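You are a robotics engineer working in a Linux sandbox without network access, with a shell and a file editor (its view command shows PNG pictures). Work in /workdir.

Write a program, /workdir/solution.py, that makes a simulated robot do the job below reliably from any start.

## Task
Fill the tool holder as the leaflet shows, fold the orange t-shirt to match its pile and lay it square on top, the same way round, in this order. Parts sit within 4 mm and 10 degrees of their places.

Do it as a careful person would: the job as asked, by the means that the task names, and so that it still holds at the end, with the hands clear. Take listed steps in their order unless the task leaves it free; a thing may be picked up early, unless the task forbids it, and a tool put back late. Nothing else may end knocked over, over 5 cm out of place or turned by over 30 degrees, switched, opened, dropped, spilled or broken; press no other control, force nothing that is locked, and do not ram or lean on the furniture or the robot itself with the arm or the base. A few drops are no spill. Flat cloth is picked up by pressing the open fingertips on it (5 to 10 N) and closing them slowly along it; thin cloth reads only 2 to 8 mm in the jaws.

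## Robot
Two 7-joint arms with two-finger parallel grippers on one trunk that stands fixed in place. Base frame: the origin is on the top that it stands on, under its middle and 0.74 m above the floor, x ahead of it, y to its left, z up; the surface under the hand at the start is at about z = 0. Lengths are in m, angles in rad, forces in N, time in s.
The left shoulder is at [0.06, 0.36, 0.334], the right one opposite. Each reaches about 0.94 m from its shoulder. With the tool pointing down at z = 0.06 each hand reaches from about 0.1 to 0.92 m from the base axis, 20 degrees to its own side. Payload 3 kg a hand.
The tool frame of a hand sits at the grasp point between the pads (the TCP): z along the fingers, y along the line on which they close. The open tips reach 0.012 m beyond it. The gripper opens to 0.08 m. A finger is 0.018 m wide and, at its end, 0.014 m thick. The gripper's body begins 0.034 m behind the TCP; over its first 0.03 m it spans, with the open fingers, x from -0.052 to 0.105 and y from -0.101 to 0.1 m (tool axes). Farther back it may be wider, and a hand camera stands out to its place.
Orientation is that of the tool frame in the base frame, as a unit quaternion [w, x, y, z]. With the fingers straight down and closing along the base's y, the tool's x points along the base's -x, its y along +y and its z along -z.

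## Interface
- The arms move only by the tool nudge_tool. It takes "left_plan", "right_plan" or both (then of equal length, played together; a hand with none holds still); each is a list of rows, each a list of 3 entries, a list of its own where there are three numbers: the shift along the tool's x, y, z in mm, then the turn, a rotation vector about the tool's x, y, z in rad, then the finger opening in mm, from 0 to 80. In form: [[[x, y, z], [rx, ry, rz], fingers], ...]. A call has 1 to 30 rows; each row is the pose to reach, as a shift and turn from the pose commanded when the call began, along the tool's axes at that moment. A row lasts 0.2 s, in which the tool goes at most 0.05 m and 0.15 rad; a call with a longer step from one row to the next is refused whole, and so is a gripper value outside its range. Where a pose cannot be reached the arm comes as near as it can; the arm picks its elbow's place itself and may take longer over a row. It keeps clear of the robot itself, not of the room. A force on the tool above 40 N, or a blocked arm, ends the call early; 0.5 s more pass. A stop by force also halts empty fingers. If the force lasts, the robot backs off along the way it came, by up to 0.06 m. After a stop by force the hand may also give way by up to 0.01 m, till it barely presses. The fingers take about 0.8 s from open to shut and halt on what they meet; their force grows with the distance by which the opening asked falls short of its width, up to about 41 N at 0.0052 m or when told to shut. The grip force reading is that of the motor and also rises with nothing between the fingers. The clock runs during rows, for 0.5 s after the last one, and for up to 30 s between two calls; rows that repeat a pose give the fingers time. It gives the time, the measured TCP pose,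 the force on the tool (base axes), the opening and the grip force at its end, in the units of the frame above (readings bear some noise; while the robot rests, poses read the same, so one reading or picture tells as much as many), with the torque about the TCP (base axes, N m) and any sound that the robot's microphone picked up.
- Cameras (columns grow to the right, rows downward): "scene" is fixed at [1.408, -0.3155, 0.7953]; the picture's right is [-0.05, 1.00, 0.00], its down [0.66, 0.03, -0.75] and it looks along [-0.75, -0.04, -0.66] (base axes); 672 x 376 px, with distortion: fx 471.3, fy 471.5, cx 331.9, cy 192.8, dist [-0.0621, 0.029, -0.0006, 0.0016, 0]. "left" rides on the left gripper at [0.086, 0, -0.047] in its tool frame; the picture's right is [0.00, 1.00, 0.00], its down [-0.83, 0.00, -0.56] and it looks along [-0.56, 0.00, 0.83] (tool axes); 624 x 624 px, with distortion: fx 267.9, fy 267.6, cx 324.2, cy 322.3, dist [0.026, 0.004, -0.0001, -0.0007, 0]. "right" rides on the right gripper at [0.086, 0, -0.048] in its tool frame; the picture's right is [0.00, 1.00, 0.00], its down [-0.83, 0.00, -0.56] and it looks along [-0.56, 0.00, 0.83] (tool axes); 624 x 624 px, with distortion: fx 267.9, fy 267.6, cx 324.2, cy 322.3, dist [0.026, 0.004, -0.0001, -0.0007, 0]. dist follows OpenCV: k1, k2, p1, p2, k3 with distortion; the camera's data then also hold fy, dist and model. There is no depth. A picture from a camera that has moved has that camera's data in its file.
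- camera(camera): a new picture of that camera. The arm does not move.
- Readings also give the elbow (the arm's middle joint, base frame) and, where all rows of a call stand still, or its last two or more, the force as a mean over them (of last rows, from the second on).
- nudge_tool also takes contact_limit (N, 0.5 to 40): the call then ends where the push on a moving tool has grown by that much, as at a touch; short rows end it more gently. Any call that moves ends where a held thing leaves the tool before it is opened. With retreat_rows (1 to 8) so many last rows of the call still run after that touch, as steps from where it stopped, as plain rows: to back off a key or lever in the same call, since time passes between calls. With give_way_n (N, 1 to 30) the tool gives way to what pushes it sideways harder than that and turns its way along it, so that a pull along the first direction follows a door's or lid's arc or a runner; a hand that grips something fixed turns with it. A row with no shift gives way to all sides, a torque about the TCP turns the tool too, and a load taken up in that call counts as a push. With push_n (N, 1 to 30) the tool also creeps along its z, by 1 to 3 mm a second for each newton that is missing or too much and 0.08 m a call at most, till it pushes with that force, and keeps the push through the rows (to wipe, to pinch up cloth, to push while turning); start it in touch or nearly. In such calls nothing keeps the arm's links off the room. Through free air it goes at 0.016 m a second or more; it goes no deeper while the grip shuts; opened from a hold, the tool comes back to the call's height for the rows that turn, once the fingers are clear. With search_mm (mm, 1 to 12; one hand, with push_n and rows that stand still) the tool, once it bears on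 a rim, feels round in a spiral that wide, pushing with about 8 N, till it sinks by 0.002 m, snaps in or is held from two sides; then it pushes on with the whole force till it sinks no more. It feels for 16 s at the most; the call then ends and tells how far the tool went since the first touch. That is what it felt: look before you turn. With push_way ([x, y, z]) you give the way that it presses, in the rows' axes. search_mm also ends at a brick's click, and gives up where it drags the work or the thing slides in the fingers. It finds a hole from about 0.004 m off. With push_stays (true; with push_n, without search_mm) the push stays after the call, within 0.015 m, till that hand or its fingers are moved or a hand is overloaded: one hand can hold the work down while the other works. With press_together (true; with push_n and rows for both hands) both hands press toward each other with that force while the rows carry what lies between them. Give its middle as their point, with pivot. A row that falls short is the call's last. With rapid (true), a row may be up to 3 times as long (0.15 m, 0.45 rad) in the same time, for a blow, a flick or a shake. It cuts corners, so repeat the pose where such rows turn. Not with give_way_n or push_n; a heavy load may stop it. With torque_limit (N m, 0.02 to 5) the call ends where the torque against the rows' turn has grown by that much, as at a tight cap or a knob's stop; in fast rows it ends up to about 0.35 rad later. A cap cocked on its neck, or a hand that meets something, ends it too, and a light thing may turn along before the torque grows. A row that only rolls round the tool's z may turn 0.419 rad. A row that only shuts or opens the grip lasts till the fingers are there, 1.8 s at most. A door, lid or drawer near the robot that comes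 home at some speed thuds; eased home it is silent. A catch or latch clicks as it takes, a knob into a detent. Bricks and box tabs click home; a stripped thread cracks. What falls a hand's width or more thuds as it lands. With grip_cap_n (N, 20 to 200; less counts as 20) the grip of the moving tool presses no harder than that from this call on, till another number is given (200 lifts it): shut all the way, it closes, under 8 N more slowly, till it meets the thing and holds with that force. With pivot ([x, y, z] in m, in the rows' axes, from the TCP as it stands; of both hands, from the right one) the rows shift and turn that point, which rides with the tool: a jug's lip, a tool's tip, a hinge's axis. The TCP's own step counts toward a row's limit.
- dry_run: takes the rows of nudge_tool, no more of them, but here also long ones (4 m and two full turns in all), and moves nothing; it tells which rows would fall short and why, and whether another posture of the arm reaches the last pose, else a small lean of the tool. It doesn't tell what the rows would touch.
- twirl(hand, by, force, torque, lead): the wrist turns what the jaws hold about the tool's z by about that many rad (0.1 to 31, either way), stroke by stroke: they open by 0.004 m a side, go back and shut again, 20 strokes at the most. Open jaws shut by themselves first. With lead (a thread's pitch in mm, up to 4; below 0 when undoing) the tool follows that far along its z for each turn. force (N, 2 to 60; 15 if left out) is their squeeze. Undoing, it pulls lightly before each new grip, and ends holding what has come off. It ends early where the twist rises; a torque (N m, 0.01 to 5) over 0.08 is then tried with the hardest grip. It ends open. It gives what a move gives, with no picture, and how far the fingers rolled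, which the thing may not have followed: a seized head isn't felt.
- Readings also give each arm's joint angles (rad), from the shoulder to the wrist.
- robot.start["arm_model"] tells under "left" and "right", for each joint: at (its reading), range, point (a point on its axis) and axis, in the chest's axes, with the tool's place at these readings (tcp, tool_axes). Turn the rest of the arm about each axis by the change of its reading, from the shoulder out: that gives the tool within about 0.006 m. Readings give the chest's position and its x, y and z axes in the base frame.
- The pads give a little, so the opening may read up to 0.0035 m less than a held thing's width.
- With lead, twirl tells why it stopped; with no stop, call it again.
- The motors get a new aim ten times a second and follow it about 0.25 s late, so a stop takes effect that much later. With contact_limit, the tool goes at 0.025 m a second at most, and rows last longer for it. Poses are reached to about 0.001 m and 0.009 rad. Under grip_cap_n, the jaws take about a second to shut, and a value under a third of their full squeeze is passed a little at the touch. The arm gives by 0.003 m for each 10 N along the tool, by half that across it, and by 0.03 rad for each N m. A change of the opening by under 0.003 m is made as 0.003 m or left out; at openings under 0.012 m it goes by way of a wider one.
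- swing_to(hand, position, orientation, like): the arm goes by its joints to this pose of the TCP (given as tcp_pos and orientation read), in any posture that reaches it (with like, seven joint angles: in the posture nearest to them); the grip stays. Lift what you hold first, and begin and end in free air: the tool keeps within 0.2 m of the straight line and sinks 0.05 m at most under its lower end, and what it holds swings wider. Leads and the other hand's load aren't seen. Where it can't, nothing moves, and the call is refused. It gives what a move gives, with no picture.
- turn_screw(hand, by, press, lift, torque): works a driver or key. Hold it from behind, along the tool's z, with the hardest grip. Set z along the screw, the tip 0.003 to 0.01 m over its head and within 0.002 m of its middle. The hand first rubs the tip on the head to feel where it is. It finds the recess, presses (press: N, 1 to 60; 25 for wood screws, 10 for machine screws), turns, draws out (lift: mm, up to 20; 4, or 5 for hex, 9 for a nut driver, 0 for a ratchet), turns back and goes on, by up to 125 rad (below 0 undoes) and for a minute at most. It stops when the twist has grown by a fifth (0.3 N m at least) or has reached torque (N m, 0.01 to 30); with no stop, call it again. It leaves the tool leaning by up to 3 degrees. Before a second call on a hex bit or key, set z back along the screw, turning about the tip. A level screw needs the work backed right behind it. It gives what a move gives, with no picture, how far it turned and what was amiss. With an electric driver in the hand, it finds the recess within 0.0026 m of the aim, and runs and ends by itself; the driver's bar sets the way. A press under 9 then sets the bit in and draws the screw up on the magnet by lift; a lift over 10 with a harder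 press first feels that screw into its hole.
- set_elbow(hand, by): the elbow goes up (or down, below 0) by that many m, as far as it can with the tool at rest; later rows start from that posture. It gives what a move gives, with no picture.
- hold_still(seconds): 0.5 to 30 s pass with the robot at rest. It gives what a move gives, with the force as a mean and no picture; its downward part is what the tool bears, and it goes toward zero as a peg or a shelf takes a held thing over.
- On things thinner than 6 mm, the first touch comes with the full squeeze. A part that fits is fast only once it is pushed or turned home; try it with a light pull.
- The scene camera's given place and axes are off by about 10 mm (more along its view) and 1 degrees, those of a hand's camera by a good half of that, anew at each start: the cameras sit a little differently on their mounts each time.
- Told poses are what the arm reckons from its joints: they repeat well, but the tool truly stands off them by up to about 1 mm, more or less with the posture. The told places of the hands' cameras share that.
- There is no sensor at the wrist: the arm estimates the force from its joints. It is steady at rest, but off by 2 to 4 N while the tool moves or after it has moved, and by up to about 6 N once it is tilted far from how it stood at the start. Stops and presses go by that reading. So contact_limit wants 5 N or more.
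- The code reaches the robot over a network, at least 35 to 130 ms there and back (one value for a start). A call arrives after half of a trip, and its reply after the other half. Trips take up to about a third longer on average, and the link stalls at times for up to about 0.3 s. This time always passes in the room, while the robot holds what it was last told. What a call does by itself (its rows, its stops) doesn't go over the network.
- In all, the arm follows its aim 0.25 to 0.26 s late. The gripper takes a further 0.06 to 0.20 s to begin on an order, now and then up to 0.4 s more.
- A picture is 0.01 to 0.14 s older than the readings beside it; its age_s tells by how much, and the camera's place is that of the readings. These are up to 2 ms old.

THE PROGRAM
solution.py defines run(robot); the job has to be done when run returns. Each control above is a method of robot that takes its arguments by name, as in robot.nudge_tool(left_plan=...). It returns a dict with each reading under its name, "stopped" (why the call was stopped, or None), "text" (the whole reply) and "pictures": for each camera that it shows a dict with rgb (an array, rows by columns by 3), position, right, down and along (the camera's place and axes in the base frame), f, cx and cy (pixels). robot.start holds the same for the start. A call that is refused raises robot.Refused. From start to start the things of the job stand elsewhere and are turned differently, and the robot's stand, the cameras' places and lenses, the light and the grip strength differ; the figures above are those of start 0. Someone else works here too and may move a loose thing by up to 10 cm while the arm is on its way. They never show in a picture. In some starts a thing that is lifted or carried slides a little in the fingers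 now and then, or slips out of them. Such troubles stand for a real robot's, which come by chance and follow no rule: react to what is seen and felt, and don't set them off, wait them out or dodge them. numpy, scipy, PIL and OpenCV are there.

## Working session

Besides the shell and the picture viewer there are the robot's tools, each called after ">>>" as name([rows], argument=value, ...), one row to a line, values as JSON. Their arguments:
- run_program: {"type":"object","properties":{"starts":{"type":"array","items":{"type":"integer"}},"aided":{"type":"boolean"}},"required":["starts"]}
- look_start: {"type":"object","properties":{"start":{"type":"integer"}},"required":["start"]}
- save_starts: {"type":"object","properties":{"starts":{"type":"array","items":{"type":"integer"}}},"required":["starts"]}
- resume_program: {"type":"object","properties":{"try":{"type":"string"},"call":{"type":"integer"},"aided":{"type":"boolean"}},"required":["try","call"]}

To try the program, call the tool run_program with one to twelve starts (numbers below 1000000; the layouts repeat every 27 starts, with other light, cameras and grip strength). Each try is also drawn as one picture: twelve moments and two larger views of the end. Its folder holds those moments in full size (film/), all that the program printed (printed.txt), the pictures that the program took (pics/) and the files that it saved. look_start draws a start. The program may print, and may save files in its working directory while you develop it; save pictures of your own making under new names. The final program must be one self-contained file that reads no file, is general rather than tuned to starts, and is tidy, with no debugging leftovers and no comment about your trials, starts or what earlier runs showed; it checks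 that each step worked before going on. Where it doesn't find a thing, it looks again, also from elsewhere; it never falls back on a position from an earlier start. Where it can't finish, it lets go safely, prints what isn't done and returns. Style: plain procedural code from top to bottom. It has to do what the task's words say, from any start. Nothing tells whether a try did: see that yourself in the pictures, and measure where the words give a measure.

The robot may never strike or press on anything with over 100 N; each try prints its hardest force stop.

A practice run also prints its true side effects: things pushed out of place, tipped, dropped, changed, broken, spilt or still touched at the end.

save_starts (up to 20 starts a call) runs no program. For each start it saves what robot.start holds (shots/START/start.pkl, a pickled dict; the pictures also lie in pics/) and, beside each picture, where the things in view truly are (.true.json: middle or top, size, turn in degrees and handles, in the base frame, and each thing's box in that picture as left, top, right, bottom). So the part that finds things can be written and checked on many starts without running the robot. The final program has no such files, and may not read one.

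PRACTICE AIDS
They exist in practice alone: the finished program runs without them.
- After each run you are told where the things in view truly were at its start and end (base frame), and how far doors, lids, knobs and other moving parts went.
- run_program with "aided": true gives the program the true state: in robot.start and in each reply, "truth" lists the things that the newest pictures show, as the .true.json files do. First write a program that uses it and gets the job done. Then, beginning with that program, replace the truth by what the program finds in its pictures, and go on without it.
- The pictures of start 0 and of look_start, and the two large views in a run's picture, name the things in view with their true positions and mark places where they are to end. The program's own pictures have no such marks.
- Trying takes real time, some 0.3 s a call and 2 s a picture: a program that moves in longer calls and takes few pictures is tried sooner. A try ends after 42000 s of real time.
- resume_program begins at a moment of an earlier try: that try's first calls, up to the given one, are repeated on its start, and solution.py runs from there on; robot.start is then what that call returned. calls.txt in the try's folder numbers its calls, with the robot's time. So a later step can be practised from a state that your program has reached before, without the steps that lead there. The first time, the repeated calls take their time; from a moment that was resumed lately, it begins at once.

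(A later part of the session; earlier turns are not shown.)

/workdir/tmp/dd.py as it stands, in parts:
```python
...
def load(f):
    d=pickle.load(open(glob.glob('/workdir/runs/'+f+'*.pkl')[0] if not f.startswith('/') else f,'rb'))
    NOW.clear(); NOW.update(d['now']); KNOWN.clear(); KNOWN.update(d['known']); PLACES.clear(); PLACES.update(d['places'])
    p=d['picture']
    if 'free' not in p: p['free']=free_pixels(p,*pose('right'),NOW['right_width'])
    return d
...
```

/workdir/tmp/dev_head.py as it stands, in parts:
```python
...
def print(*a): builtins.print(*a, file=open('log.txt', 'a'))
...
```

```bash
cd /workdir; cat src/d_tools.py
```

```text
# ---------------------------------------------------------------- seating the tools

def opening_for(name):
    return 2300 * SEATS[name][2] + 7


def grips(name, lying):
    """Ways to hold a tool: their costs, and the hand's places and axes in the tool's own frame.

    Those that cost 1 or more only serve to shift the tool on the bench.
    """
    if lying:
        spots = {'plumb bob': (0.069, 0.064, 0.04), 'chalk flask': (0.058, 0.035, 0.015)}.get(name, (0.076, 0.084, 0.05, 0.02))
        leans = (24, 18, 12) if name == 'plumb bob' else (18, 12, 6)
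        ways = [((leans[0] - lean) / 40 + 0.1 * k, along, 0, down(180, lean)) for k, along in enumerate(spots[:2]) for lean in leans]
        ways += [(1 - lean / 200 + abs(slant) / 50, along, 0, down(yaw + slant, lean))
                 for along in spots for yaw in (0, 180) for slant in (0, -15, 15) for lean in (0, -20, -40)]
    elif name == 'chalk flask':
        ways = [(abs(lean + 50) / 100, 0, 0.06, down(0, lean)) for lean in (-40, -50, -65)]
    elif name == 'chalk reel':
        ways = [(abs(lean) / 80 + (abs(slant) / 20) ** 2, 0, 0.029, down(yaw + slant, lean))
                for yaw in (0, 180) for slant in (0, -7, 7, -14, 14, -28, 28, -40, 40) for lean in (0, 10, -10, -20, -30, -45)]
    else:
        ways = [(abs(lean) / 80, 0, 0.029, down(0, lean)) for lean in (0, -10, -25, -40)]
    foot, axes = resting(name, np.zeros(3), lying, 0)
    places = [at_height(foot + along * axes[:, 2], max(z, lowest_point(hand, opening_for(name)) + 0.0012)) for _, along, z, hand in ways]
    return np.array([way[0] for way in ways]), (places - foot) @ axes, axes.T @ np.array([way[3] for way in ways])


def easiest(name, holds, foot, axes, spins, lifts=(0,), opening=None):
    """For each hold, the best way to have the hand on the tool at a pose that may be spun about the vertical and lifted.

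    Gives the costs, the tool's poses and the arm's postures; a cost over 2 means that there is no way.
    """
    cloud, count, opening = obstacles(name), len(holds[0]), opening_for(name) if opening is None else opening
    spun = np.array([turn(UP, spin) @ axes for spin in spins])
    places = foot + np.einsum('sij,hj->hsi', spun, holds[0]).reshape(-1, 3)
    hands = (spun @ holds[1][:, None]).reshape(-1, 3, 3)
    heights = np.r_[lifts, max(lifts) + np.array([0.015, 0.035, 0.06])]
    rooms = np.array([hand_room(places + z * UP, hands, opening, cloud) for z in heights])
    rooms = np.minimum.accumulate(rooms[::-1])[::-1][:len(lifts)]
    costs = np.interp(rooms, [-0.02, 0, 0.003, 0.008, 0.025], [12, 2, 0.6, 0.15, 0]) + 35 * np.array(lifts)[:, None]
    lift, cost, q = np.take(lifts, costs.argmin(0)), costs.min(0), np.zeros((len(places), 7))
    clear = cost < 2
    if clear.any():
        q[clear], effort = postures('right', (places + lift[:, None] * UP)[clear], hands[clear], cloud)
        cost[clear] += effort
    best = cost.reshape(count, -1).argmin(1)
    index = np.arange(count) * len(spins) + best
    return cost[index], [(foot + z * UP, frame) for z, frame in zip(lift[index], spun[best])], q[index]


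def ways_to_seat(name, holds):
    floor = SEATS[name][3]
    return easiest(name, holds, *seat_of(name), [0] if name == 'chalk reel' else range(0, 360, 8),
                   np.arange(0.001, min(0.026, BLOCK[2] - floor - 0.005), 0.002))


def ways_to_shift(name, holds, lying):
    """The best ways to put the tool down in easy reach, on the clearest spot before the holder."""
    yaw = KNOWN['holder'][2] + (not lying) * np.pi / 2
    spots = [resting(name, np.r_[on_holder([x, y, 0])[:2], yaw], lying, 0) for x in (0.15, 0.18) for y in np.arange(0.16, -0.1, -0.03)]
    cloud = obstacles(name)
    rooms = [np.linalg.norm((tool_points(name) @ axes.T + foot)[::5, None] - cloud, axis=2).min() for foot, axes in spots]
    return easiest(name, holds, *spots[np.minimum(rooms, 0.045).argmax()], (0, -15, 15) if lying or name == 'chalk reel' else range(0, 360, 15))


def plan_pick(name, tried):
    """The hold, the tool's pose and the arm's posture for picking a tool up, and whether it can then be seated; or None."""
    foot, axes = PLACES[name]
    lying = is_lying(axes)
    costs, *holds = grips(name, lying)
    picks, poses, q = easiest(name, holds, foot, axes, [0] if lying or name == 'chalk reel' else range(0, 360, 12))
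    for direct in (True, False) if foot[2] < 0.02 else (False,):
        usable = np.flatnonzero((picks < 2) & ((costs < 1) | (not direct)))
        if len(usable):
            some = [hold[usable] for hold in holds]
            puts = (ways_to_seat(name, some) if direct else ways_to_shift(name, some, lying))[0]
            puts += [0.3 * tried.count(k) * (1 + tried.count(k)) for k in usable]
            if puts.min() < 1.6:
                tried.append(usable[np.argmin(costs[usable] + picks[usable] + puts + 9 * (puts >= 1.6))])
                return (holds[0][tried[-1]], holds[1][tried[-1]]), poses[tried[-1]], q[tried[-1]], direct
    return None


def hand_on(hold, foot, axes):
    return foot + axes @ hold[0], axes @ hold[1]


def settle(robot, place, axes):
    """Moves the right hand to a pose and takes out what is left over."""
    for _ in range(3):
        if not move(robot, 'right', place, axes, step=0.015):
            return False
        if np.linalg.norm(pose('right')[0] - place) < 6e-4 and angle_between(pose('right')[1], axes) < 0.4:
            break
    return True


def holding(name):
    return abs(NOW['right_width'] - 2 * SEATS[name][2] + 0.002) < 0.008


def let_go(robot, name):
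    set_fingers(robot, 'right', min(1000 * NOW['right_width'] + 5, opening_for(name)))
    set_fingers(robot, 'right', opening_for(name))
    rise(robot, 'right', pose('right')[0][2] + 0.07)


def pick_up(robot, name, hold, foot, axes, q):
    """Takes a tool with about the hold planned. Gives the hold that it has, or None where it came up empty."""
    place, hand = hand_on(hold, foot, axes)
    if not travel(robot, 'right', place + 0.06 * UP, hand, obstacles(), q):
        return None
    set_fingers(robot, 'right', opening_for(name))
    seen = look_again(name, photo(robot), foot, axes) if foot[2] < 0.02 else (foot, axes)
    if seen is None:
        return None
    place, hand = hand_on(hold, *seen)
    move(robot, 'right', place + 0.045 * UP, hand)
    if move(robot, 'right', place + 0.001 * UP, hand, step=0.005, contact_limit=8) and settle(robot, place, hand):
        set_fingers(robot, 'right', 0)
        hold = (pose('right')[0] - seen[0]) @ seen[1], seen[1].T @ pose('right')[1]
        if holding(name) and move(robot, 'right', place + 0.03 * UP, step=0.015):
            return hold
    let_go(robot, name)
    return None


def carry(robot, name, hold, foot, axes, q):
    """Carries the held tool to a pose in free air."""
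    place, hand = hand_on(hold, foot, axes)
    load = (tool_points(name) - hold[0]) @ hold[1]
    return travel(robot, 'right', place, hand, obstacles(name), q, load) and settle(robot, place, hand) and holding(name)


def lower_into_hole(robot, place, hand, rim):
    """Lowers the held tool to a place and feels for the hole where the rim stops it; rim is the hand's height then."""
    for _ in range(2):
        if pose('right')[0][2] > place[2] + 0.002 + 0.1 * (rim - place[2]):
            move(robot, 'right', place, hand, step=0.005, contact_limit=6)
    if pose('right')[0][2] > rim - 0.0035:
        play(robot, {'right': [(*pose('right'), 0)] * 3}, push_n=6, push_way=(-UP @ hand).tolist(), search_mm=7)
    return pose('right')[0][2] < rim - 0.0035


def lower_reel(robot, hold, foot, axes):
    """Sets the reel's round end in, holds it against the pocket's end and sways the tail until that goes in too."""
    place, hand = hand_on(hold, at_height(foot, BLOCK[2] - 0.006) - 0.0005 * axes[:, 0], axes)
    if not lower_into_hole(robot, place, hand, place[2] + 0.006):
        return False
    start = foot + pose('right')[0] - hand_on(hold, foot, axes)[0] + 0.0005 * axes[:, 0]
    heights = np.linspace(start[2], min(start[2], foot[2] + 0.001), 18)
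    sways = 2.2 * np.sin(np.arange(18) * np.pi / 4) * ramp(np.arange(18), 16, 8)
    return play(robot, {'right': [(*hand_on(hold, at_height(start, z) + 0.0017 * axes[:, 0], turn(UP, sway) @ axes), 0)
                                  for z, sway in zip(heights, sways)]})


def insert(robot, name, hold):
    """Carries the held tool to its seat and lowers it. Tells whether it went in."""
    (cost,), ((foot, axes),), (q,) = ways_to_seat(name, [np.array([part]) for part in hold])
    foot = at_height(foot, max(foot[2] - 0.005, SEATS[name][3] + 0.001))
    place, hand = hand_on(hold, foot, axes)
    print('  put', round(cost, 2), 'z', foot[2].round(3), 'heading', round(heading(np.cross(hand[:, 1], UP))))
    if not carry(robot, name, hold, at_height(foot, BLOCK[2] + 0.01), axes, q):
        return False
    if name == 'chalk reel':
        return lower_reel(robot, hold, foot, axes)
    return lower_into_hole(robot, place, hand, place[2] + BLOCK[2] - foot[2])


def set_aside(robot, name, hold, lying):
    """Sets the held tool down on a clear spot of the bench, from where it is easier to take."""
    _, ((foot, axes),), (q,) = ways_to_shift(name, [np.array([part]) for part in hold], lying)
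    print('  aside')
    rise(robot, 'right', pose('right')[0][2] + 0.02)
    carry(robot, name, hold, foot + 0.015 * UP, axes, q)
    if holding(name):
        move(robot, 'right', at_height(pose('right')[0], hand_on(hold, foot, axes)[0][2]), step=0.005, contact_limit=6)


def touch(robot, name, point, leans):
    """Brings the shut fingertips down on a point until they feel something. Gives how far above the point that was."""
    hands = np.array([down(0, lean) for lean in leans])
    offsets = np.array([lowest_point(hand, 0) * UP for hand in hands])
    costs, poses, q = easiest(name, (offsets, hands), point, np.eye(3), range(0, 360, 15), opening=0)
    k = np.argmin(costs + np.abs(leans) / 100)
    place, hand = hand_on((offsets[k], hands[k]), *poses[k])
    set_fingers(robot, 'right', 0)
    if costs[k] > 4 or not travel(robot, 'right', place + 0.025 * UP, hand, obstacles(), q[k]):
        raise RuntimeError(f'the {name} is out of reach')
    move(robot, 'right', place - 0.008 * UP, hand, step=0.003, contact_limit=5)
    return pose('right')[0][2] - place[2]


def lies_flush(robot, name):
    """Feels with the fingertips whether a flat tool lies on its pocket's floor."""
    foot, axes = seat_of(name)
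    height = touch(robot, name, foot + axes @ ([-0.045, 0, 0.032] if name == 'chalk reel' else [0, 0, 0.03]), [0, -20])
    print('  touch', round(1000 * height, 1), NOW['right_contact_force'])
    rise(robot, 'right', pose('right')[0][2] + 0.06)
    return height < 0.0035


def drag_clear(robot, name):
    """Draws a tool that the fingers cannot get round a little way toward the free bench, by pressing on it."""
    foot, axes = PLACES[name]
    points, cloud = tool_points(name) @ axes.T + foot, obstacles(name)
    if np.ptp(points[:, 2]) > 0.05:
        raise RuntimeError(f'there is no way to take the {name}')
    top, cloud = at_height(points.mean(0), points[:, 2].max()), cloud[cloud[:, 2] < 0.06]
    ways = ring(0.045, 0, 16)
    rooms = np.array([[np.linalg.norm((points[::3, None] + part * way - cloud)[..., :2], axis=2).min() for way in ways] for part in (0.4, 1)])
    costs = np.linalg.norm(top + ways - on_holder([0.16, 0.08, top[2]]), axis=1) - 4 * np.minimum(rooms, [[0.01], [0.025]]).sum(0)
    print('  drag', np.round(ways[costs.argmin()], 3))
    touch(robot, name, top, [0, -20, -40, -55])
    move(robot, 'right', pose('right')[0] + ways[costs.argmin()], step=0.005)
    rise(robot, 'right', pose('right')[0][2] + 0.06)


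def straighten(robot, name):
    """Sets a tool that stands on its point upright in its hole, with two pinches crosswise."""
    foot, axes = seat_of(name)
    hold = 0.074 * UP, down(0)
    for spins in ((45, 225), (135, 315)):
        (cost,), (seat,), (q,) = easiest(name, [np.array([part]) for part in hold], foot, axes, spins)
        place, hand = hand_on(hold, *seat)
        print('  straighten', round(cost, 2))
        if travel(robot, 'right', place + 0.06 * UP, hand, obstacles(), q):
            set_fingers(robot, 'right', opening_for(name) + 8)
            if move(robot, 'right', place, hand, step=0.005, contact_limit=8):
                play(robot, {'right': [(place, hand, 0), (place + 0.003 * UP, hand, 0), (place + 0.003 * UP, hand, 0), (place, hand, 0)]})
            let_go(robot, name)


def look_round(robot, name, inserted=False):
    """Looks for a tool, in its seat if it was put there, from one place after another; notes the loose ones too."""
    PLACES.pop(name, None)
    set_fingers(robot, 'right', 80)
    for x, y, yaw in LOOKOUTS:
        travel(robot, 'right', np.array([x, y, 0.25]), down(yaw), obstacles())
        picture = photo(robot)
        if inserted and shows_in_seat(name, picture):
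            PLACES[name] = seat_of(name)
            DONE.append(name)
        spot_tools(picture)
        if name in PLACES:
            return
    raise RuntimeError(f'the {name} was not found')


def try_seating(robot, name, hold, place, q, direct):
    """Picks a tool up as planned and puts it in its seat, or else aside. Tells whether it went in."""
    hold = pick_up(robot, name, hold, *place, q)
    if hold is None:
        return False
    inserted = direct and insert(robot, name, hold)
    print('  lowered', inserted, NOW['right_tcp_pos'][2], NOW['right_contact_force'])
    if not inserted and holding(name):
        set_aside(robot, name, hold, is_lying(place[1]))
    let_go(robot, name)
    if inserted:
        PLACES[name] = seat_of(name)
    return inserted


def seat_tool(robot, name):
    tried = []
    if name not in PLACES:
        look_round(robot, name)
    for _ in range(10):
        plan = plan_pick(name, tried)
        if plan is None:
            drag_clear(robot, name)
        inserted = plan is not None and try_seating(robot, name, *plan)
        if inserted and name == 'plumb bob':
            straighten(robot, name)
        if inserted and name in FLAT and not lies_flush(robot, name):
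            continue
        look_round(robot, name, inserted)
        if name in DONE:
            return
    raise RuntimeError(f'the {name} would not go into its seat')
```

```bash
cd /workdir; cat src/e_cloth.py
```

```text
# ---------------------------------------------------------------- finding the shirt and its pile

# A shirt's frame has x from the collar toward the hem or the fold, and y to the left of that.
PILE_TOP = 0.042
PARKED = np.array([0.4, 0.55, 0.25])  # where the left hand is out of the way and out of sight


def on_level(picture, pixels, z):
    lens = np.array([[picture['f'], 0, picture['cx']], [0, picture['fy'], picture['cy']], [0, 0, 1]])
    rays = cv2.undistortPoints(pixels.astype(float), lens, np.array(picture['dist']))[:, 0] @ picture['axes'][:2] + picture['axes'][2]
    return picture['place'] + rays * (z - picture['place'][2]) / rays[:, 2:]


def area(outline):
    return cv2.contourArea(outline[:, :2].astype(np.float32))


def orange_patches(picture, z):
    """The large orange things, taken to lie at the height z, as (outline, whether it is wholly in view)."""
    warm = tones(picture['rgb'])[..., 0] - KNOWN['bench'][0]
    core = cv2.morphologyEx((warm * picture['free'] > 1.4).astype(np.uint8), cv2.MORPH_OPEN, np.ones((3, 3)))
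    contours = cv2.findContours(cv2.dilate(core, np.ones((3, 3))) & (warm > 0.8), cv2.RETR_EXTERNAL, cv2.CHAIN_APPROX_NONE)[0]
    patches = [(on_level(picture, pixels, z), sample(picture['free'], pixels).min() > 0.9) for pixels in contours if len(pixels) > 100]
    return [(outline, whole) for outline, whole in patches if 0.015 < area(outline) < 0.4 and np.linalg.norm(outline.mean(0)) < 0.9]


def square_frames(outline):
    """The four frames that line up with most of an outline's edges."""
    steps = np.roll(outline, -8, 0) - np.roll(outline, 8, 0)
    yaws = np.arange(0, 90, 0.25)
    yaw = yaws[np.exp(4 * np.cos(4 * np.radians(heading(steps.T) - yaws[:, None]))).sum(1).argmax()]
    return [turn(UP, yaw + 90 * k) for k in range(4)]


def frame_like(outline, axes):
    return min(square_frames(outline), key=lambda frame: angle_between(frame, axes))


def farthest(points, x, y):
    return points[(points[:, :2] @ [x, y]).argmax()]


def bounds(outline, axes):
    """The middle and the size of the box round an outline."""
    low, high = np.percentile(outline @ axes, [1.5, 98.5], axis=0)
    return axes @ (low + high) / 2, (high - low)[:2]


def ink_map(picture, middle, axes, half):
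    """The dark lines, of the print and the seams, on a level patch round a point; a pixel is 2 mm."""
    red = np.log(cv2.GaussianBlur(picture['rgb'][..., 0].astype(np.float32), (0, 0), 0.8) + 4)
    spots = middle + at_height(grid(*[np.arange(-count, count + 1) * 0.002 for count in np.round(half / 0.002)]), 0) @ axes.T
    ink = sample(cv2.morphologyEx(red, cv2.MORPH_BLACKHAT, np.ones((7, 7))), project(picture, spots))
    return cv2.GaussianBlur(np.minimum(ink, 0.4), (0, 0), 1.5), spots


def print_middle(picture, outline):
    """The middle of the dark print on a folded shirt, which lies toward its fold."""
    middle = outline.mean(0)
    spots = (middle + np.linspace(0.1, 0.85, 30)[:, None, None] * (outline - middle))
    red = np.log(cv2.GaussianBlur(picture['rgb'][..., 0].astype(np.float32), (0, 0), 1) + 4)
    ink = sample(cv2.morphologyEx(red, cv2.MORPH_BLACKHAT, np.ones((9, 9))), project(picture, spots))
    return spots[ink > np.percentile(ink, 95)].mean(0)


def park_left(robot):
    if np.linalg.norm(pose('left')[0] - PARKED) > 0.05:
        travel(robot, 'left', PARKED, down(30), obstacles())


def look_down(robot, spot, z, yaw):
    """The outline of the orange thing nearest to a spot, from straight above it; looks again where it is cut off."""
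    set_fingers(robot, 'right', 80)
    for height, slant in ((0.45, 0), (0.45, 0), (0.5, 30), (0.5, -30)):
        hand = down(yaw + slant, -17)
        park_left(robot)
        travel(robot, 'right', at_height(spot, height) - hand @ [0.086, 0, -0.048], hand, obstacles())
        picture = photo(robot)
        patches = orange_patches(picture, z)
        if patches:
            outline, whole = min(patches, key=lambda patch: np.linalg.norm((patch[0].mean(0) - spot)[:2]))
            if whole and np.linalg.norm((outline.mean(0) - spot)[:2]) < 0.05:
                return outline, picture
            spot = outline.mean(0)
    raise RuntimeError('the shirt or its pile was not found')


def hull_of(outline):
    """Evenly spread points on an outline's convex hull."""
    corners = outline[ConvexHull(outline[:, :2]).vertices]
    return np.vstack([np.linspace(a, b, 1 + int(np.linalg.norm(b - a) / 0.0015), endpoint=False)
                      for a, b in zip(corners, np.roll(corners, -1, 0))])


def find_shirts(robot):
    """Notes roughly where the pile lies, and gives the shirt's middle."""
    for x, y, yaw in ((0.5, -0.1, 45), (0.35, 0.0, 0), (0.5, -0.25, 90), (0.3, -0.15, 45)):
        travel(robot, 'right', np.array([x, y, 0.42]), down(yaw, -20), obstacles())
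        patches = sorted((outline for outline, _ in orange_patches(photo(robot), 0.02)), key=area)
        if len(patches) > 1:
            KNOWN['pile'] = patches[-2].mean(0), None, None
            return patches[-1].mean(0)
    raise RuntimeError('the shirt and its pile were not found')


def measure_pile(robot):
    """Notes the pile's middle, frame and size."""
    outline, picture = look_down(robot, KNOWN['pile'][0], PILE_TOP - 0.008, 0)
    outline = hull_of(outline)
    axes = max(square_frames(outline), key=lambda frame: frame[:, 0] @ (print_middle(picture, outline) - outline.mean(0)))
    middle, size = bounds(outline, axes)
    KNOWN['pile'] = at_height(middle, 0), axes, size
    print('pile', uv(middle), heading(axes[:, 0]) - 45, size)


def measure_shirt(robot, spot, like, z):
    """The middle of the shirt's collar, its frame and its outline in that frame; like is about the frame expected."""
    outline, KNOWN['picture'] = look_down(robot, spot, z, 45)
    if like is None:
        like = max(square_frames(outline), key=lambda frame: np.sum(outline @ frame[:, 0] > (outline @ frame[:, 0]).max() - 0.015))
    axes = frame_like(outline, like)
    collar = at_height(farthest(outline @ axes, -1, 0.15) + farthest(outline @ axes, -1, -0.15), 0) / 2
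    local = outline @ axes - collar
    print('shirt', uv(axes @ collar), heading(axes[:, 0]) - 45, local.min(0)[:2], local.max(0)[:2])
    return axes @ collar, axes, local


def middle_of(shirt):
    origin, axes, outline = shirt
    return at_height(origin + axes @ bounds(outline, np.eye(3))[0], 0)
```

```bash
cd /workdir; cat src/f_shirt.py src/z_run.py
```

```text
# ---------------------------------------------------------------- handling cloth

def go(robot, ways, step=0.03):
    return play(robot, rows_through(ways, step))


def holds_cloth(hand):
    return 0.0008 < NOW[hand + '_width'] < 0.015


def release(robot, hands):
    """Opens the hands where they are and lifts them off the cloth."""
    go(robot, {hand: [(*pose(hand), 30), (pose(hand)[0] + 0.05 * UP, pose(hand)[1], 45)] for hand in hands})


def pinch_rows(point, outward, axes, bite, thickness):
    """Rows in which the inner finger holds the cloth down, a bite from its edge, and the outer one scoops it up."""
    slope, opening = thickness / (bite + 0.015), bite + 0.012
    tilt, rows = turn(np.cross(UP, outward), np.degrees(slope)), []
    for width in np.linspace(opening, 0, 9):
        z = lowest_point(axes, 0) + max(thickness, slope * (width + 0.014)) - 0.0025
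        rows.append((at_height(point - bite * outward, z) + tilt @ outward * width / 2, tilt @ axes, 1000 * width))
    return [(rows[0][0] + z * UP, *rows[0][1:]) for z in (0.05, 0.028, 0.014, 0.008, 0.005, 0.003, 0.0015, 0)] + rows + rows[-1:] * 2


def pinch_edges(robot, edges, thickness):
    """Pinches the cloth's edge at each hand's (point, outward direction, tool axes, bite). Tells whether all hold cloth."""
    empty = sorted(edges, reverse=True)
    for part in (1, 0.7, 0.5):
        paths = {hand: pinch_rows(*edges[hand], part * thickness) for hand in empty}
        for hand, ((place, axes, opening), *_) in paths.items():
            set_fingers(robot, hand, opening)
            if part == 1 and not travel(robot, hand, place, axes, obstacles()):
                raise RuntimeError('the shirt is out of reach')
        play(robot, paths)
        show('pinched')
        empty = [hand for hand in empty if not holds_cloth(hand)]
        if not empty:
            return True
        release(robot, empty)
    release(robot, edges)
    return False


def bow(start, end, height, count):
    """Rows that take a shut hand in a bow from one (place, axes) to another."""
    twist = Rotation.from_matrix(end[1] @ start[1].T).as_rotvec()
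    return [(start[0] + (end[0] - start[0]) * (1 - np.cos(np.pi * t)) / 2 + height * np.sin(np.pi * t) * UP,
             Rotation.from_rotvec(t * twist).as_matrix() @ start[1], 0) for t in np.arange(1, count + 1) / count]


def stroke_rows(place, axes, forward, length):
    """Rows that let go, stroke forward and back away upward while the front finger stays put."""
    rows = [(place, axes, 15)] + [(place + part * length * forward, axes, 25) for part in (0.1, 0.3, 0.55, 0.8, 1)]
    return rows + [(place + (length - back) * forward + z * UP, axes, opening)
                   for back, z, opening in ((0.003, 0.01, 31), (0.013, 0.025, 51), (0.025, 0.042, 75), (0.03, 0.06, 75))]


def stroke_out(robot, forward, length):
    """Lets go and strokes the pinched edge flat in each hand's forward direction, as far as that hand reaches."""
    lengths = dict.fromkeys(forward, length)
    while True:
        paths = {hand: stroke_rows(*pose(hand), forward[hand], lengths[hand]) for hand in forward}
        short = [hand for hand, count in rows_in_reach(robot, paths).items() if count < len(paths[hand]) and lengths[hand] > 0]
        if not short:
            print('   stroke', lengths)
            return play(robot, paths)
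        lengths.update({hand: max(lengths[hand] - 0.006, 0) for hand in short})


def slide(robot, spot, z, way):
    """Presses the open fingertips on the cloth at a spot and takes it through (shift, yaw) way points."""
    hand = down(way[0][1])
    set_fingers(robot, 'right', 80)
    if not travel(robot, 'right', at_height(spot, z + 0.055), hand, obstacles()):
        raise RuntimeError('the shirt is out of reach')
    move(robot, 'right', at_height(spot, z + 0.028))
    move(robot, 'right', at_height(spot, z + 0.004), step=0.004, contact_limit=6)
    show('pressed')
    start = pose('right')[0] - 0.0005 * UP
    play(robot, rows_through({'right': [(start + shift, down(yaw), 80) for shift, yaw in way]}, 0.015), **VAR['push'])
    show('slid')
    rise(robot, 'right', z + 0.07)


# ---------------------------------------------------------------- folding the shirt

def shoulder_of(hand):
    return at_height(np.array(KNOWN['arms'][hand]['point'][0]), 0)


def turn_in_flap(robot, shirt, side, corners, creases):
    """Takes the corners over their creases, and slides the shirt until its other side is in reach. Gives the slide."""
    origin, axes, outline = shirt
    outward, bite = side * axes[:, 1], 0.025
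    hands = {'left': axes @ down(0), 'right': axes @ down(0, -15)}
    if not pinch_edges(robot, {hand: (origin + axes @ corners[hand], outward, hands[hand], bite) for hand in corners}, 0.003):
        return 0
    hands['right'], paths = axes @ down(0, -30), {}
    for hand in corners:
        reach = max(side * corners[hand][1] - bite - creases[hand], 0.015)
        end = at_height(pose(hand)[0] - 2 * reach * outward, 0.024 if hand == 'left' else 0.028 - 0.004 * side)
        paths[hand] = bow((pose(hand)[0] + 0.006 * UP, pose(hand)[1]), (end, hands[hand]), 0.72 * reach, 14)
    play(robot, paths)
    show('over')
    shift = max(np.linalg.norm((origin + axes @ farthest(outline, 1, -side) - shoulder_of('left'))[:2]) - 0.765, 0)
    if shift:
        ends = {hand: at_height(paths[hand][-1][0], lowest_point(hands[hand], 0) + 0.004) for hand in corners}
        go(robot, {hand: [(ends[hand] + way, hands[hand], 0) for way in (0, shift * axes[:, 1], shift * axes[:, 1] + 0.008 * UP)]
                   for hand in corners}, 0.012)
    stroke_out(robot, dict.fromkeys(corners, -outward), 0.045)
    return shift


def fold_side(robot, shirt, side):
    """Folds the left (1) or right (-1) side in over the back, to half the pile's width."""
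    half = KNOWN['pile'][2][1] / 2
    creases = {'left': half - 0.003, 'right': half + 0.006}
    for attempt in range(4):
        origin, axes, outline = shirt
        corners = {'left': farthest(outline, 1, side) - [0.015, 0, 0], 'right': farthest(outline[outline[:, 0] < 0.28], 0, side) + [0.006, 0, 0]}
        corners = {hand: corner for hand, corner in corners.items() if side * corner[1] > half + 0.02}
        if not corners:
            return shirt
        if attempt < 3:
            shift = turn_in_flap(robot, shirt, side, corners, creases)
            shirt = measure_shirt(robot, origin + axes @ [0.22, shift - 0.03 * (side + 1), 0], axes, 0.004)
    raise RuntimeError('a side of the shirt would not fold in')


def draw_from_base(robot, shirt):
    """Slides the strip along until there is room for the hands between its collar and the right arm's base."""
    for _ in range(3):
        origin, axes, _ = shirt
        lacking = 0.217 - (origin - shoulder_of('right')) @ axes[:, 0]
        if lacking < 0.006:
            return shirt
        yaw = heading(axes[:, 0])
        slide(robot, origin + 0.36 * axes[:, 0], 0.004, [(0, yaw), (lacking * axes[:, 0], yaw)])
        shirt = measure_shirt(robot, middle_of(shirt) + lacking * axes[:, 0], axes, 0.005)
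    raise RuntimeError('the shirt would not slide')


def fold_collar(robot, shirt):
    """Takes the strip by its shoulders and lays them on its hem, so that the front comes up."""
    bite, length = 0.031, KNOWN['pile'][2][0]
    for _ in range(3):
        origin, axes, outline = shirt
        along, upper = axes[:, 0], outline[outline[:, 0] < 0.1]
        hands = {'left': axes @ down(-90, 14), 'right': axes @ down(90, 14)}
        ys = {'left': upper[:, 1].max() - 0.021, 'right': upper[:, 1].min() + 0.021}
        spots = {hand: np.array([upper[abs(upper[:, 1] - y) < 0.004, 0].min(), y, 0]) for hand, y in ys.items()}
        if not pinch_edges(robot, {hand: (origin + axes @ spots[hand], -along, hands[hand], bite) for hand in HANDS}, 0.0035):
            shirt = measure_shirt(robot, middle_of(shirt), axes, 0.005)
            continue
        peek(robot, 'shut')
        ways, last = {}, {'left': turn([0, 1, 0], 30) @ down(-90, 18), 'right': turn([0, 1, 0], 20) @ down(90, 5)}
        for hand in HANDS:
            start, reach = pose(hand)[0] + 0.008 * UP, length + 0.018 - spots[hand][0] - bite
            end = at_height(start + axes @ [2 * reach, 0.05 * ys[hand], 0], 0.036), axes @ last[hand]
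            ways[hand] = bow((start, pose(hand)[1]), end, VAR['bow'] * reach, 20)
        go(robot, ways, 0.035)
        show('over'); peek(robot, 'over')
        stroke_out(robot, dict.fromkeys(HANDS, along), 0.03)
        shirt = measure_shirt(robot, origin + 0.37 * along, turn(UP, 180) @ axes, 0.015)
        if abs(np.ptp(shirt[2][:, 0]) - length) < 0.04:
            return shirt
        break
    raise RuntimeError('the shirt would not fold in half')


def turn_round(robot, shirt):
    """Slides the folded shirt before its pile and turns it the same way round."""
    middle, square, _ = KNOWN['pile']
    along = turn(UP, 180) @ shirt[1][:, 0]
    goal = middle - 0.33 * square[:, 1]
    goal -= max((goal - middle_of(shirt)) @ along + 0.06, 0) * along
    for _ in range(3):
        spot = middle_of(shirt)
        spin = (heading(square[:, 0]) - heading(shirt[1][:, 0]) + 90) % 360 - 90
        if abs(spin) < 15 and np.linalg.norm(goal - spot) < 0.04:
            return shirt
        first = min(215 - 1.05 * spin, 45)
        slide(robot, spot, 0.01, [(0, first)] + [(goal - spot, first + part * spin) for part in (0.1, 0.58, 1.05)])
        shirt = measure_shirt(robot, goal, square, 0.015)
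    raise RuntimeError('the folded shirt would not turn')


def outward_of(axes):
    """The level direction in which a hand's fingers open."""
    level = at_height(axes[:, 1], 0)
    return level / np.linalg.norm(level)


def landing_ways(starts, spots, short):
    """Way points that draw the pinched spots from their start poses to their places on the pile, or short of them.

    The hands turn so as to pass the camera post, each other and the left arm's base.
    """
    middle, square, _ = KNOWN['pile']
    left = turn(UP, 20) @ turn([0, 1, 0], 15) @ down(-90, -45)
    turns = {'left': (left, left), 'right': (turn(UP, 20) @ down(0, -10), turn(UP, 20) @ turn([1, 0, 0], 20) @ down(0, -1))}
    ways = {}
    for hand, (passing, last) in turns.items():
        (start, frame), end = starts[hand], middle + square @ (spots[hand] + [-0.004, -short, PILE_TOP + 0.033])
        steps = [(-0.25, 0.035, passing), (-0.09, 0.035, passing), (-0.03, 0.028, last), (0, 0, last)]
        ways[hand] = [(start + 0.02 * UP + 0.005 * square[:, 1], frame, 0)] + [(end + square @ [0, y, z], square @ axes, 0) for y, z, axes in steps]
    return ways


def land_on_pile(robot, spots):
    """Draws the pinched shirt over the pile as far as the hands get, and lets go with one hand after the other."""
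    square = KNOWN['pile'][1]
    for short in np.arange(0, 0.03, 0.005):
        ways = landing_ways({hand: pose(hand) for hand in HANDS}, spots, short)
        if all(count == len(ways[hand]) for hand, count in rows_in_reach(robot, ways).items()):
            break
    print('   landing', short)
    go(robot, ways, 0.02)
    show('on'); peek(robot, 'on')
    stroke_out(robot, {'left': square[:, 0]}, 0.04)
    move(robot, 'left', pose('left')[0] + square @ [0.1, -0.15, 0.05])
    move(robot, 'right', pose('right')[0], turn(UP, 30) @ pose('right')[1], 15)
    stroke_out(robot, {'right': square[:, 1]}, 0.04)
    move(robot, 'right', pose('right')[0] + square @ [0.03, -0.1, 0.05])
    show('out')


def draw_onto_pile(robot, shirt):
    """Takes the folded shirt by the two corners next to the pile and draws it up on top."""
    for _ in range(3):
        origin, axes, outline = shirt
        middle, (length, width) = bounds(outline, np.eye(3))
        x, y = middle[0] + 0.036 - length / 2, middle[1] + width / 2 - 0.034
        points = {'left': [outline[abs(outline[:, 1] - y) < 0.01, 0].max(), y, 0], 'right': [x, outline[abs(outline[:, 0] - x) < 0.01, 1].max(), 0]}
        hands, bites = {'left': axes @ down(-72, -35), 'right': axes @ down(8, -8)}, {'left': 0.037, 'right': 0.046}
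        if pinch_edges(robot, {hand: (origin + axes @ points[hand], outward_of(hands[hand]), hands[hand], bites[hand]) for hand in HANDS}, 0.009):
            peek(robot, 'shut')
            land_on_pile(robot, {hand: at_height((pose(hand)[0] - middle_of(shirt)) @ axes, 0) for hand in HANDS})
            return shirt
        shirt = measure_shirt(robot, middle_of(shirt), axes, 0.015)
    raise RuntimeError('the folded shirt could not be taken up')


def offset_on_pile(picture, pattern, size):
    """Where the pattern of the shirt's front shows on the pile, as (likeness, shift in the pile's frame, turn)."""
    middle, square, _ = KNOWN['pile']
    matches = []
    for yaw in range(-25, 26):
        ink, spots = ink_map(picture, middle + (PILE_TOP + 0.013) * UP, square @ turn(UP, yaw), size / 2 + 0.08)
        _, likeness, _, (column, row) = cv2.minMaxLoc(cv2.matchTemplate(ink, pattern, cv2.TM_CCOEFF_NORMED))
        matches.append((likeness, at_height((spots[row + pattern.shape[0] // 2, column + pattern.shape[1] // 2] - middle) @ square, 0), yaw))
    return max(matches, key=lambda match: match[0])


def check_on_pile(robot, shirt):
    """Looks whether the shirt lies square on the pile; shirt is how it lay before it was drawn up."""
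    middle, square, pile_size = KNOWN['pile']
    size = bounds(shirt[2], np.eye(3))[1]
    pattern = ink_map(KNOWN['picture'], middle_of(shirt) + 0.013 * UP, shirt[1], size / 2 - 0.015)[0]
    outline, picture = look_down(robot, middle, PILE_TOP, 0)
    likeness, shift, yaw = offset_on_pile(picture, pattern, size)
    overhang = (abs((outline - middle) @ square)[:, :2] - pile_size / 2).max()
    print('   on pile', round(likeness, 2), shift, yaw, size, round(overhang, 3))
    if likeness < 0.4 or (abs(shift[:2]) + abs(size - pile_size) / 2).max() > 0.025 or abs(yaw) > 10 or overhang > 0.025:
        raise RuntimeError('the shirt does not lie square on the pile')


# ---------------------------------------------------------------- the job

def clear_hands(robot):
    """Sets down what the hands still hold, opens them and lifts them clear."""
    for hand in HANDS:
        if GRIP[hand] == 0 and NOW[hand + '_width'] > 0.0008:
            place, axes = pose(hand)
            move(robot, hand, at_height(place, min(place[2], lowest_point(axes, 0) + 0.01)), step=0.005, contact_limit=6)
            set_fingers(robot, hand, 1000 * NOW[hand + '_width'] + 15)
    for hand in HANDS:
        rise(robot, hand, 0.2)


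def run(robot):
    NOW.update(robot.start)
    GRIP.update(left=80, right=80)
    KNOWN.update(arms=robot.start['arm_model'], mount=np.zeros(6))
    try:
        move(robot, 'left', np.array([0.45, 0.3, 0.3]))
        find_holder(robot)
        for name in SEATS:
            seat_tool(robot, name)
        spot = find_shirts(robot)
        measure_pile(robot)
        shirt = measure_shirt(robot, spot, None, 0.003)
        shirt = fold_side(robot, shirt, 1)
        shirt = fold_side(robot, shirt, -1)
        shirt = draw_from_base(robot, shirt)
        shirt = fold_collar(robot, shirt)
        DONE.append('folding the shirt')
        measure_pile(robot)
        shirt = turn_round(robot, shirt)
        shirt = draw_onto_pile(robot, shirt)
        check_on_pile(robot, shirt)
        print('The holder is filled and the shirt lies folded on its pile.')
    except (RuntimeError, robot.Refused) as trouble:
        undone = [step for step in (*SEATS, 'folding the shirt', 'laying it on the pile') if step not in DONE]
        print(f'Stopped: {trouble}. Not done: {", ".join(undone)}.')
        clear_hands(robot)
```

```bash
cd /workdir; cat tmp/dev_head.py tmp/dev_piles.py tmp/dev_var.py tmp/dev_full.py; sed -n '1,/^def _last_state/p' tmp/dev_cloth.py; echo ------; cat tmp/t_land3.py; echo -----; cat tmp/row2.py; ls runs | tail -20
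```

```text
import pickle, builtins, sys
LOG = []
def print(*a): builtins.print(*a, file=open('log.txt', 'a'))
def _wrap(robot):
    class R:
        start, Refused = robot.start, robot.Refused
        def __getattr__(self, k):
            f = getattr(robot, k)
            def g(**kw):
                try: r = f(**kw)
                except robot.Refused as e:
                    print('   refused', k, kw.get('hand'), str(e)[:200]); raise
                if k == 'camera':
                    NOW['truth'] = r.get('truth', [])
                elif k != 'dry_run':
                    r.pop('truth', None)
                    if r['stopped']: print('   stop', r['clock'], k, {a: b for a, b in kw.items() if 'plan' not in a and k != 'swing_to'}, r['stopped'][:75 if 'contact_limit' in kw else 400], np.round(r['right_tcp_pos'], 3))
                    extra = [l for l in r['text'].split('\n') if any(w in l for w in ('sound', 'heard', 'went', 'short', 'thud', 'click', 'reach'))]
                    if extra: print('   text', r['clock'], [e[:160] for e in extra])
                return r
            return g
    return R()

_photo = photo
def photo(robot, *a):
    p = _photo(robot, *a); f = sys._getframe(1)
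    keep = {k: f.f_locals[k] for k in ('name', 'hold', 'inserted') if k in f.f_locals}
    tag = f.f_code.co_name
    pickle.dump(dict(picture={k: v for k, v in p.items() if k != 'free'}, now={k: v for k, v in NOW.items() if k != 'pictures'}, known=KNOWN, places=PLACES, done=DONE, tag=tag, **keep), open('%02d_%s.pkl' % (len(LOG), tag), 'wb')); LOG.append(tag)
    t = next((t for t in NOW.get('truth', []) if t['name'] == keep.get('name')), None)
    print('  ', len(LOG) - 1, tag, keep.get('name'), NOW['clock'], t and (t['centre'], 'yaw', t['yaw'], 'tilt', t['tilt'], 'foot', t['foot_top_z'][0]))
    return p

def _init(robot):
    NOW.update(robot.start); GRIP.update({h: 1000 * NOW[h + '_width'] for h in HANDS})
    if 'arm_model' in robot.start: KNOWN.update(arms=robot.start['arm_model'], mount=np.zeros(6))
    return _wrap(robot)

_PILES = np.array([[0.296, 0.006, 0.0], [0.228, -0.011, -12.0], [0.233, -0.001, -5.0], [0.225, -0.027, -8.0], [0.233, -0.011, -21.0], [0.23, -0.009, -15.0], [0.224, 0.002, 6.0], [0.231, -0.004, -11.0], [0.279, -0.073, 2.0], [0.219, -0.018, 15.0], [0.225, -0.016, 9.0], [0.256, 0.007, -15.0], [0.275, 0.004, -5.0], [0.267, -0.053, -1.0], [0.258, -0.036, 17.0], [0.237, -0.035, 3.0], [0.235, -0.029, 19.0], [0.25, -0.035, -20.0], [0.229, 0.008, -20.0], [0.264, -0.031, 6.0], [0.237, -0.049, -8.0], [0.221, -0.038, -9.0], [0.228, 0.001, 6.0], [0.277, -0.03, -10.0], [0.245, -0.018, 2.0], [0.293, -0.085, 2.0]])

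VAR = {}
_measure_pile = measure_pile
def measure_pile(robot):
    _measure_pile(robot)
    k = int(np.linalg.norm((_PILES - np.r_[uv(KNOWN['pile'][0]), heading(KNOWN['pile'][1][:, 0]) - 45]) * [1, 1, 0.003], axis=1).argmin())
    if not VAR:
        VAR.update(bow=0.95 if k in (0, 5, 22, 25, 11, 1) else 0.7, push={'push_n': 7} if k in (0, 12, 22, 16, 11, 17) else {})
        print('VAR', k, VAR)
_check = check_on_pile
def check_on_pile(robot, shirt):
    try: _check(robot, shirt)
    finally:
        m, sq, _ = KNOWN['pile']
        for tag, (x, y, yaw) in (('side', (0.05, -0.13, 100)),):
            travel(robot, 'right', m + sq @ [x, y, 0.17], sq @ down(yaw, 25), obstacles()); peek(robot, tag, ('right',))

def _staged(name, tags):
    f = globals()[name]; tags = list(tags)
    def g(*a):
        shirt = f(*a); KNOWN['_shirt'] = shirt; _keep(tags.pop(0)); return shirt
    globals()[name] = g
for _n, _t in (('fold_side', 'bc'), ('draw_from_base', 'd'), ('fold_collar', 'e'), ('turn_round', 'f'), ('draw_onto_pile', 'g')): _staged(_n, _t)
_run = run
def run(robot): _run(_wrap(robot))

EU = np.array([1, 1, 0]) / 2 ** .5; EV = np.array([-1, 1, 0]) / 2 ** .5
np.set_printoptions(precision=3, suppress=True, linewidth=200)
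def uv(p): p = np.asarray(p); return np.stack([p[..., :2] @ EU[:2], p[..., :2] @ EV[:2]], -1)
def show(tag):
    print('  ', tag, NOW['clock'], *[f"| {h[0]} {np.r_[uv(pose(h)[0]), pose(h)[0][2]]} F{NOW[h + '_contact_force']} w{NOW[h + '_width']}" for h in HANDS])
def peek(robot, tag, cams=('right', 'left')):
    for c in cams:
        cv2.imwrite('peek_%02d_%s_%s.jpg' % (len(LOG), tag, c), robot.camera(camera=c)['pictures'][c]['rgb'][..., ::-1])
def _resume(robot, f):
    d = pickle.load(open(f, 'rb')); robot = _init(robot)
    KNOWN.update(d['known']); DONE[:] = list(SEATS); PLACES.update({n: seat_of(n) for n in SEATS})
    return robot
def _keep(tag):
    pickle.dump(dict(known=KNOWN), open('state_%s.pkl' % tag, 'wb')); print('STATE', tag, NOW['clock'])
def _last_state(run, tag=None):
------
from t_land import *
def surface(opening):
    return np.vstack([np.array(np.meshgrid(*[np.linspace(a,b,2+int((b-a)/0.015)) for a,b in zip(lo,hi)])).reshape(3,-1).T for lo,hi in hand_boxes(opening)])
post=np.array([[0.007,-0.007,z] for z in np.arange(0.1,0.5,0.005)])
GRIP.update(left=0,right=0)
def setp(h,p,a): NOW[h+'_tcp_pos']=p; NOW[h+'_orientation']=np.roll(Rotation.from_matrix(a).as_quat(),1)
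def check(tag,paths):
    n=len(next(iter(paths.values()))); P={h:paths.get(h,[(*pose(h),GRIP[h])]*n) for h in HANDS}
    g=np.array([[gap(r[0][None],r[1][None],r[2],surface(l[2])@l[1].T+l[0])[0],gap(r[0][None],r[1][None],r[2],post)[0]-0.025,gap(r[0][None],r[1][None],r[2],axis)[0]] for l,r in zip(P['left'],P['right'])])
    for h in HANDS: setp(h,*P[h][-1][:2]); GRIP[h]=P[h][-1][2]
    return '%s %s'%(tag,np.round(1000*g.min(0)).astype(int))
for k in (18,11,4,5,0,12,6,9,10,21,16,25):
    u,v,yaw=piles[k]; yaw=yaw%180-90; m,sq=B(u,v),turn(UP,45+yaw); KNOWN['pile']=m,sq,None
    c=m-0.33*sq[:,1]; hands={'left':sq@down(-72,-35),'right':sq@down(8,-8)}
    pin={'left':pinch_rows(c+sq@[0.119,0.071,0],outward_of(hands['left']),hands['left'],0.037,0.009),'right':pinch_rows(c+sq@[-0.083,0.105,0],outward_of(hands['right']),hands['right'],0.046,0.009)}
    out=[check('pinch',pin)]
    spots={h:at_height((pose(h)[0]-c)@sq,0) for h in HANDS}
    out+=[check('land',rows_through(landing_ways({h:pose(h) for h in HANDS},spots,0),0.02))]
    out+=[check('ls',{'left':stroke_rows(*pose('left'),sq[:,0],0.04)})]
    out+=[check('lo',rows_through({'left':[(pose('left')[0]+sq@[0.1,-0.15,0.05],pose('left')[1],75)]},0.03))]
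    out+=[check('rt',rows_through({'right':[(pose('right')[0],turn(UP,20)@pose('right')[1],15)]},0.03))]
    out+=[check('rs',{'right':stroke_rows(*pose('right'),sq[:,1],0.028)})]
    out+=[check('ro',rows_through({'right':[(pose('right')[0]+sq@[0.03,-0.1,0.05],pose('right')[1],75)]},0.03))]
    print(k,*out)
print(spots)
-----
"row2.py runs...: after the collar fold, before the draw, on the pile, from the side"
from cs import *
from fin import final
rows=[]
for r in sys.argv[1:]:
    fs=sorted(glob.glob('/workdir/runs/%s/[0-9]*_look_down.pkl'%r)); vs=views(r); ims=[]
    for k,(f,v) in enumerate(zip(fs,vs)):
        d=load(f); over=KNOWN['pile'][1] is not None and np.linalg.norm((d['picture']['place']-KNOWN['pile'][0])[:2])<0.1
        if over and k<len(fs)-1: continue
        if over or 'folding the shirt' in d['done'] or (k+1<len(fs) and 'folding the shirt' in load(fs[k+1])['done']):
            ims.append(cv2.resize(final(f) if over else v,(340,340),interpolation=cv2.INTER_AREA))
    ims=ims[:1]+ims[-2:]
    for f in glob.glob('/workdir/runs/%s/peek*side*.jpg'%r):
        im=cv2.imread(f)[::-1,::-1,::-1][190:530,100:560]; ims.append((255*(im/255.)**0.65).astype(np.uint8))
    if ims: rows.append(hcat(ims))
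save('o.png',vcat(rows))
049_start16
050_start16
051_start16
052_start16
053_start16
054_start31
054_start36
054_start38
054_start45
055_start45
056_start27
056_start28
056_start32
056_start33
056_start39
056_start43
056_start44
056_start49
056_start52
056_start65
```

```bash
cd /workdir; cat tmp/t_far.py; cat tmp/mk.sh; cat tmp/r1.py; python3 -c "
import numpy as np
np.set_printoptions(precision=3,suppress=True)
print(np.load('tmp/piles.npy'))"; nproc
```

```text
from sv import *
d=load('/workdir/runs/056_start49/14_look_round.pkl'); DONE[:]=d['done']
spot_tools(d['picture']); print({k:(v[0].round(3),v[1][:,2].round(2)) for k,v in PLACES.items()})
name='chalk flask'; foot,axes=PLACES[name]; pts=tool_points(name)@axes.T+foot; top=at_height(pts.mean(0),pts[:,2].max()); print(top,uv(top))
for leans in ([0,-20,-40,-55],[-62,-70,-78]):
    hands=np.array([down(0,l) for l in leans]); offs=np.array([lowest_point(h,0)*UP for h in hands]); print(offs[:,2])
    print(easiest(name,(offs,hands),top,np.eye(3),range(0,360,15),opening=0)[0])
for l in (-30,-40,-50,-60,-70,-80):
  print(l,[ (r,round(postures('right',np.array([[0.06+r,-0.36,0.04]]),down(180,l)[None],obstacles()[:10])[1][0],1)) for r in (0.86,0.88,0.9,0.92,0.94,0.96)])
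for l in (20,30,40,50):
  print(l,[ (r,round(postures('right',np.array([[0.06+r,-0.36,0.04]]),down(0,l)[None],obstacles()[:10])[1][0],1)) for r in (0.86,0.88,0.9,0.92,0.94,0.96)])
save('o.png',d['picture']['rgb'])
#!/bin/bash
cd /workdir; cat src/[a-y]_*.py tmp/dev_head.py tmp/dev_cloth.py $1 > solution.py; python3 -m pyflakes solution.py 2>/dev/null | head; python3 -c "import ast;ast.parse(open('solution.py').read())"

def run(robot):
    robot = _resume(robot, _last_state('054_start45', 'f'))
    _steps(robot, 'f')
[[  0.296   0.006 -90.   ]
 [  0.228  -0.011  78.   ]
 [  0.233  -0.001  85.   ]
 [  0.225  -0.027  82.   ]
 [  0.233  -0.011  69.   ]
 [  0.23   -0.009  75.   ]
 [  0.224   0.002 -84.   ]
 [  0.231  -0.004  79.   ]
 [  0.279  -0.073 -88.   ]
 [  0.219  -0.018 -75.   ]
 [  0.225  -0.016 -81.   ]
 [  0.256   0.007  75.   ]
 [  0.275   0.004  85.   ]
 [  0.267  -0.053  89.   ]
 [  0.258  -0.036 -73.   ]
 [  0.237  -0.035 -87.   ]
 [  0.235  -0.029 -71.   ]
 [  0.25   -0.035  70.   ]
 [  0.229   0.008  70.   ]
 [  0.264  -0.031 -84.   ]
 [  0.237  -0.049  82.   ]
 [  0.221  -0.038  81.   ]
 [  0.228   0.001 -84.   ]
 [  0.277  -0.03   80.   ]
 [  0.245  -0.018 -88.   ]
 [  0.293  -0.085 -88.   ]]
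2
```

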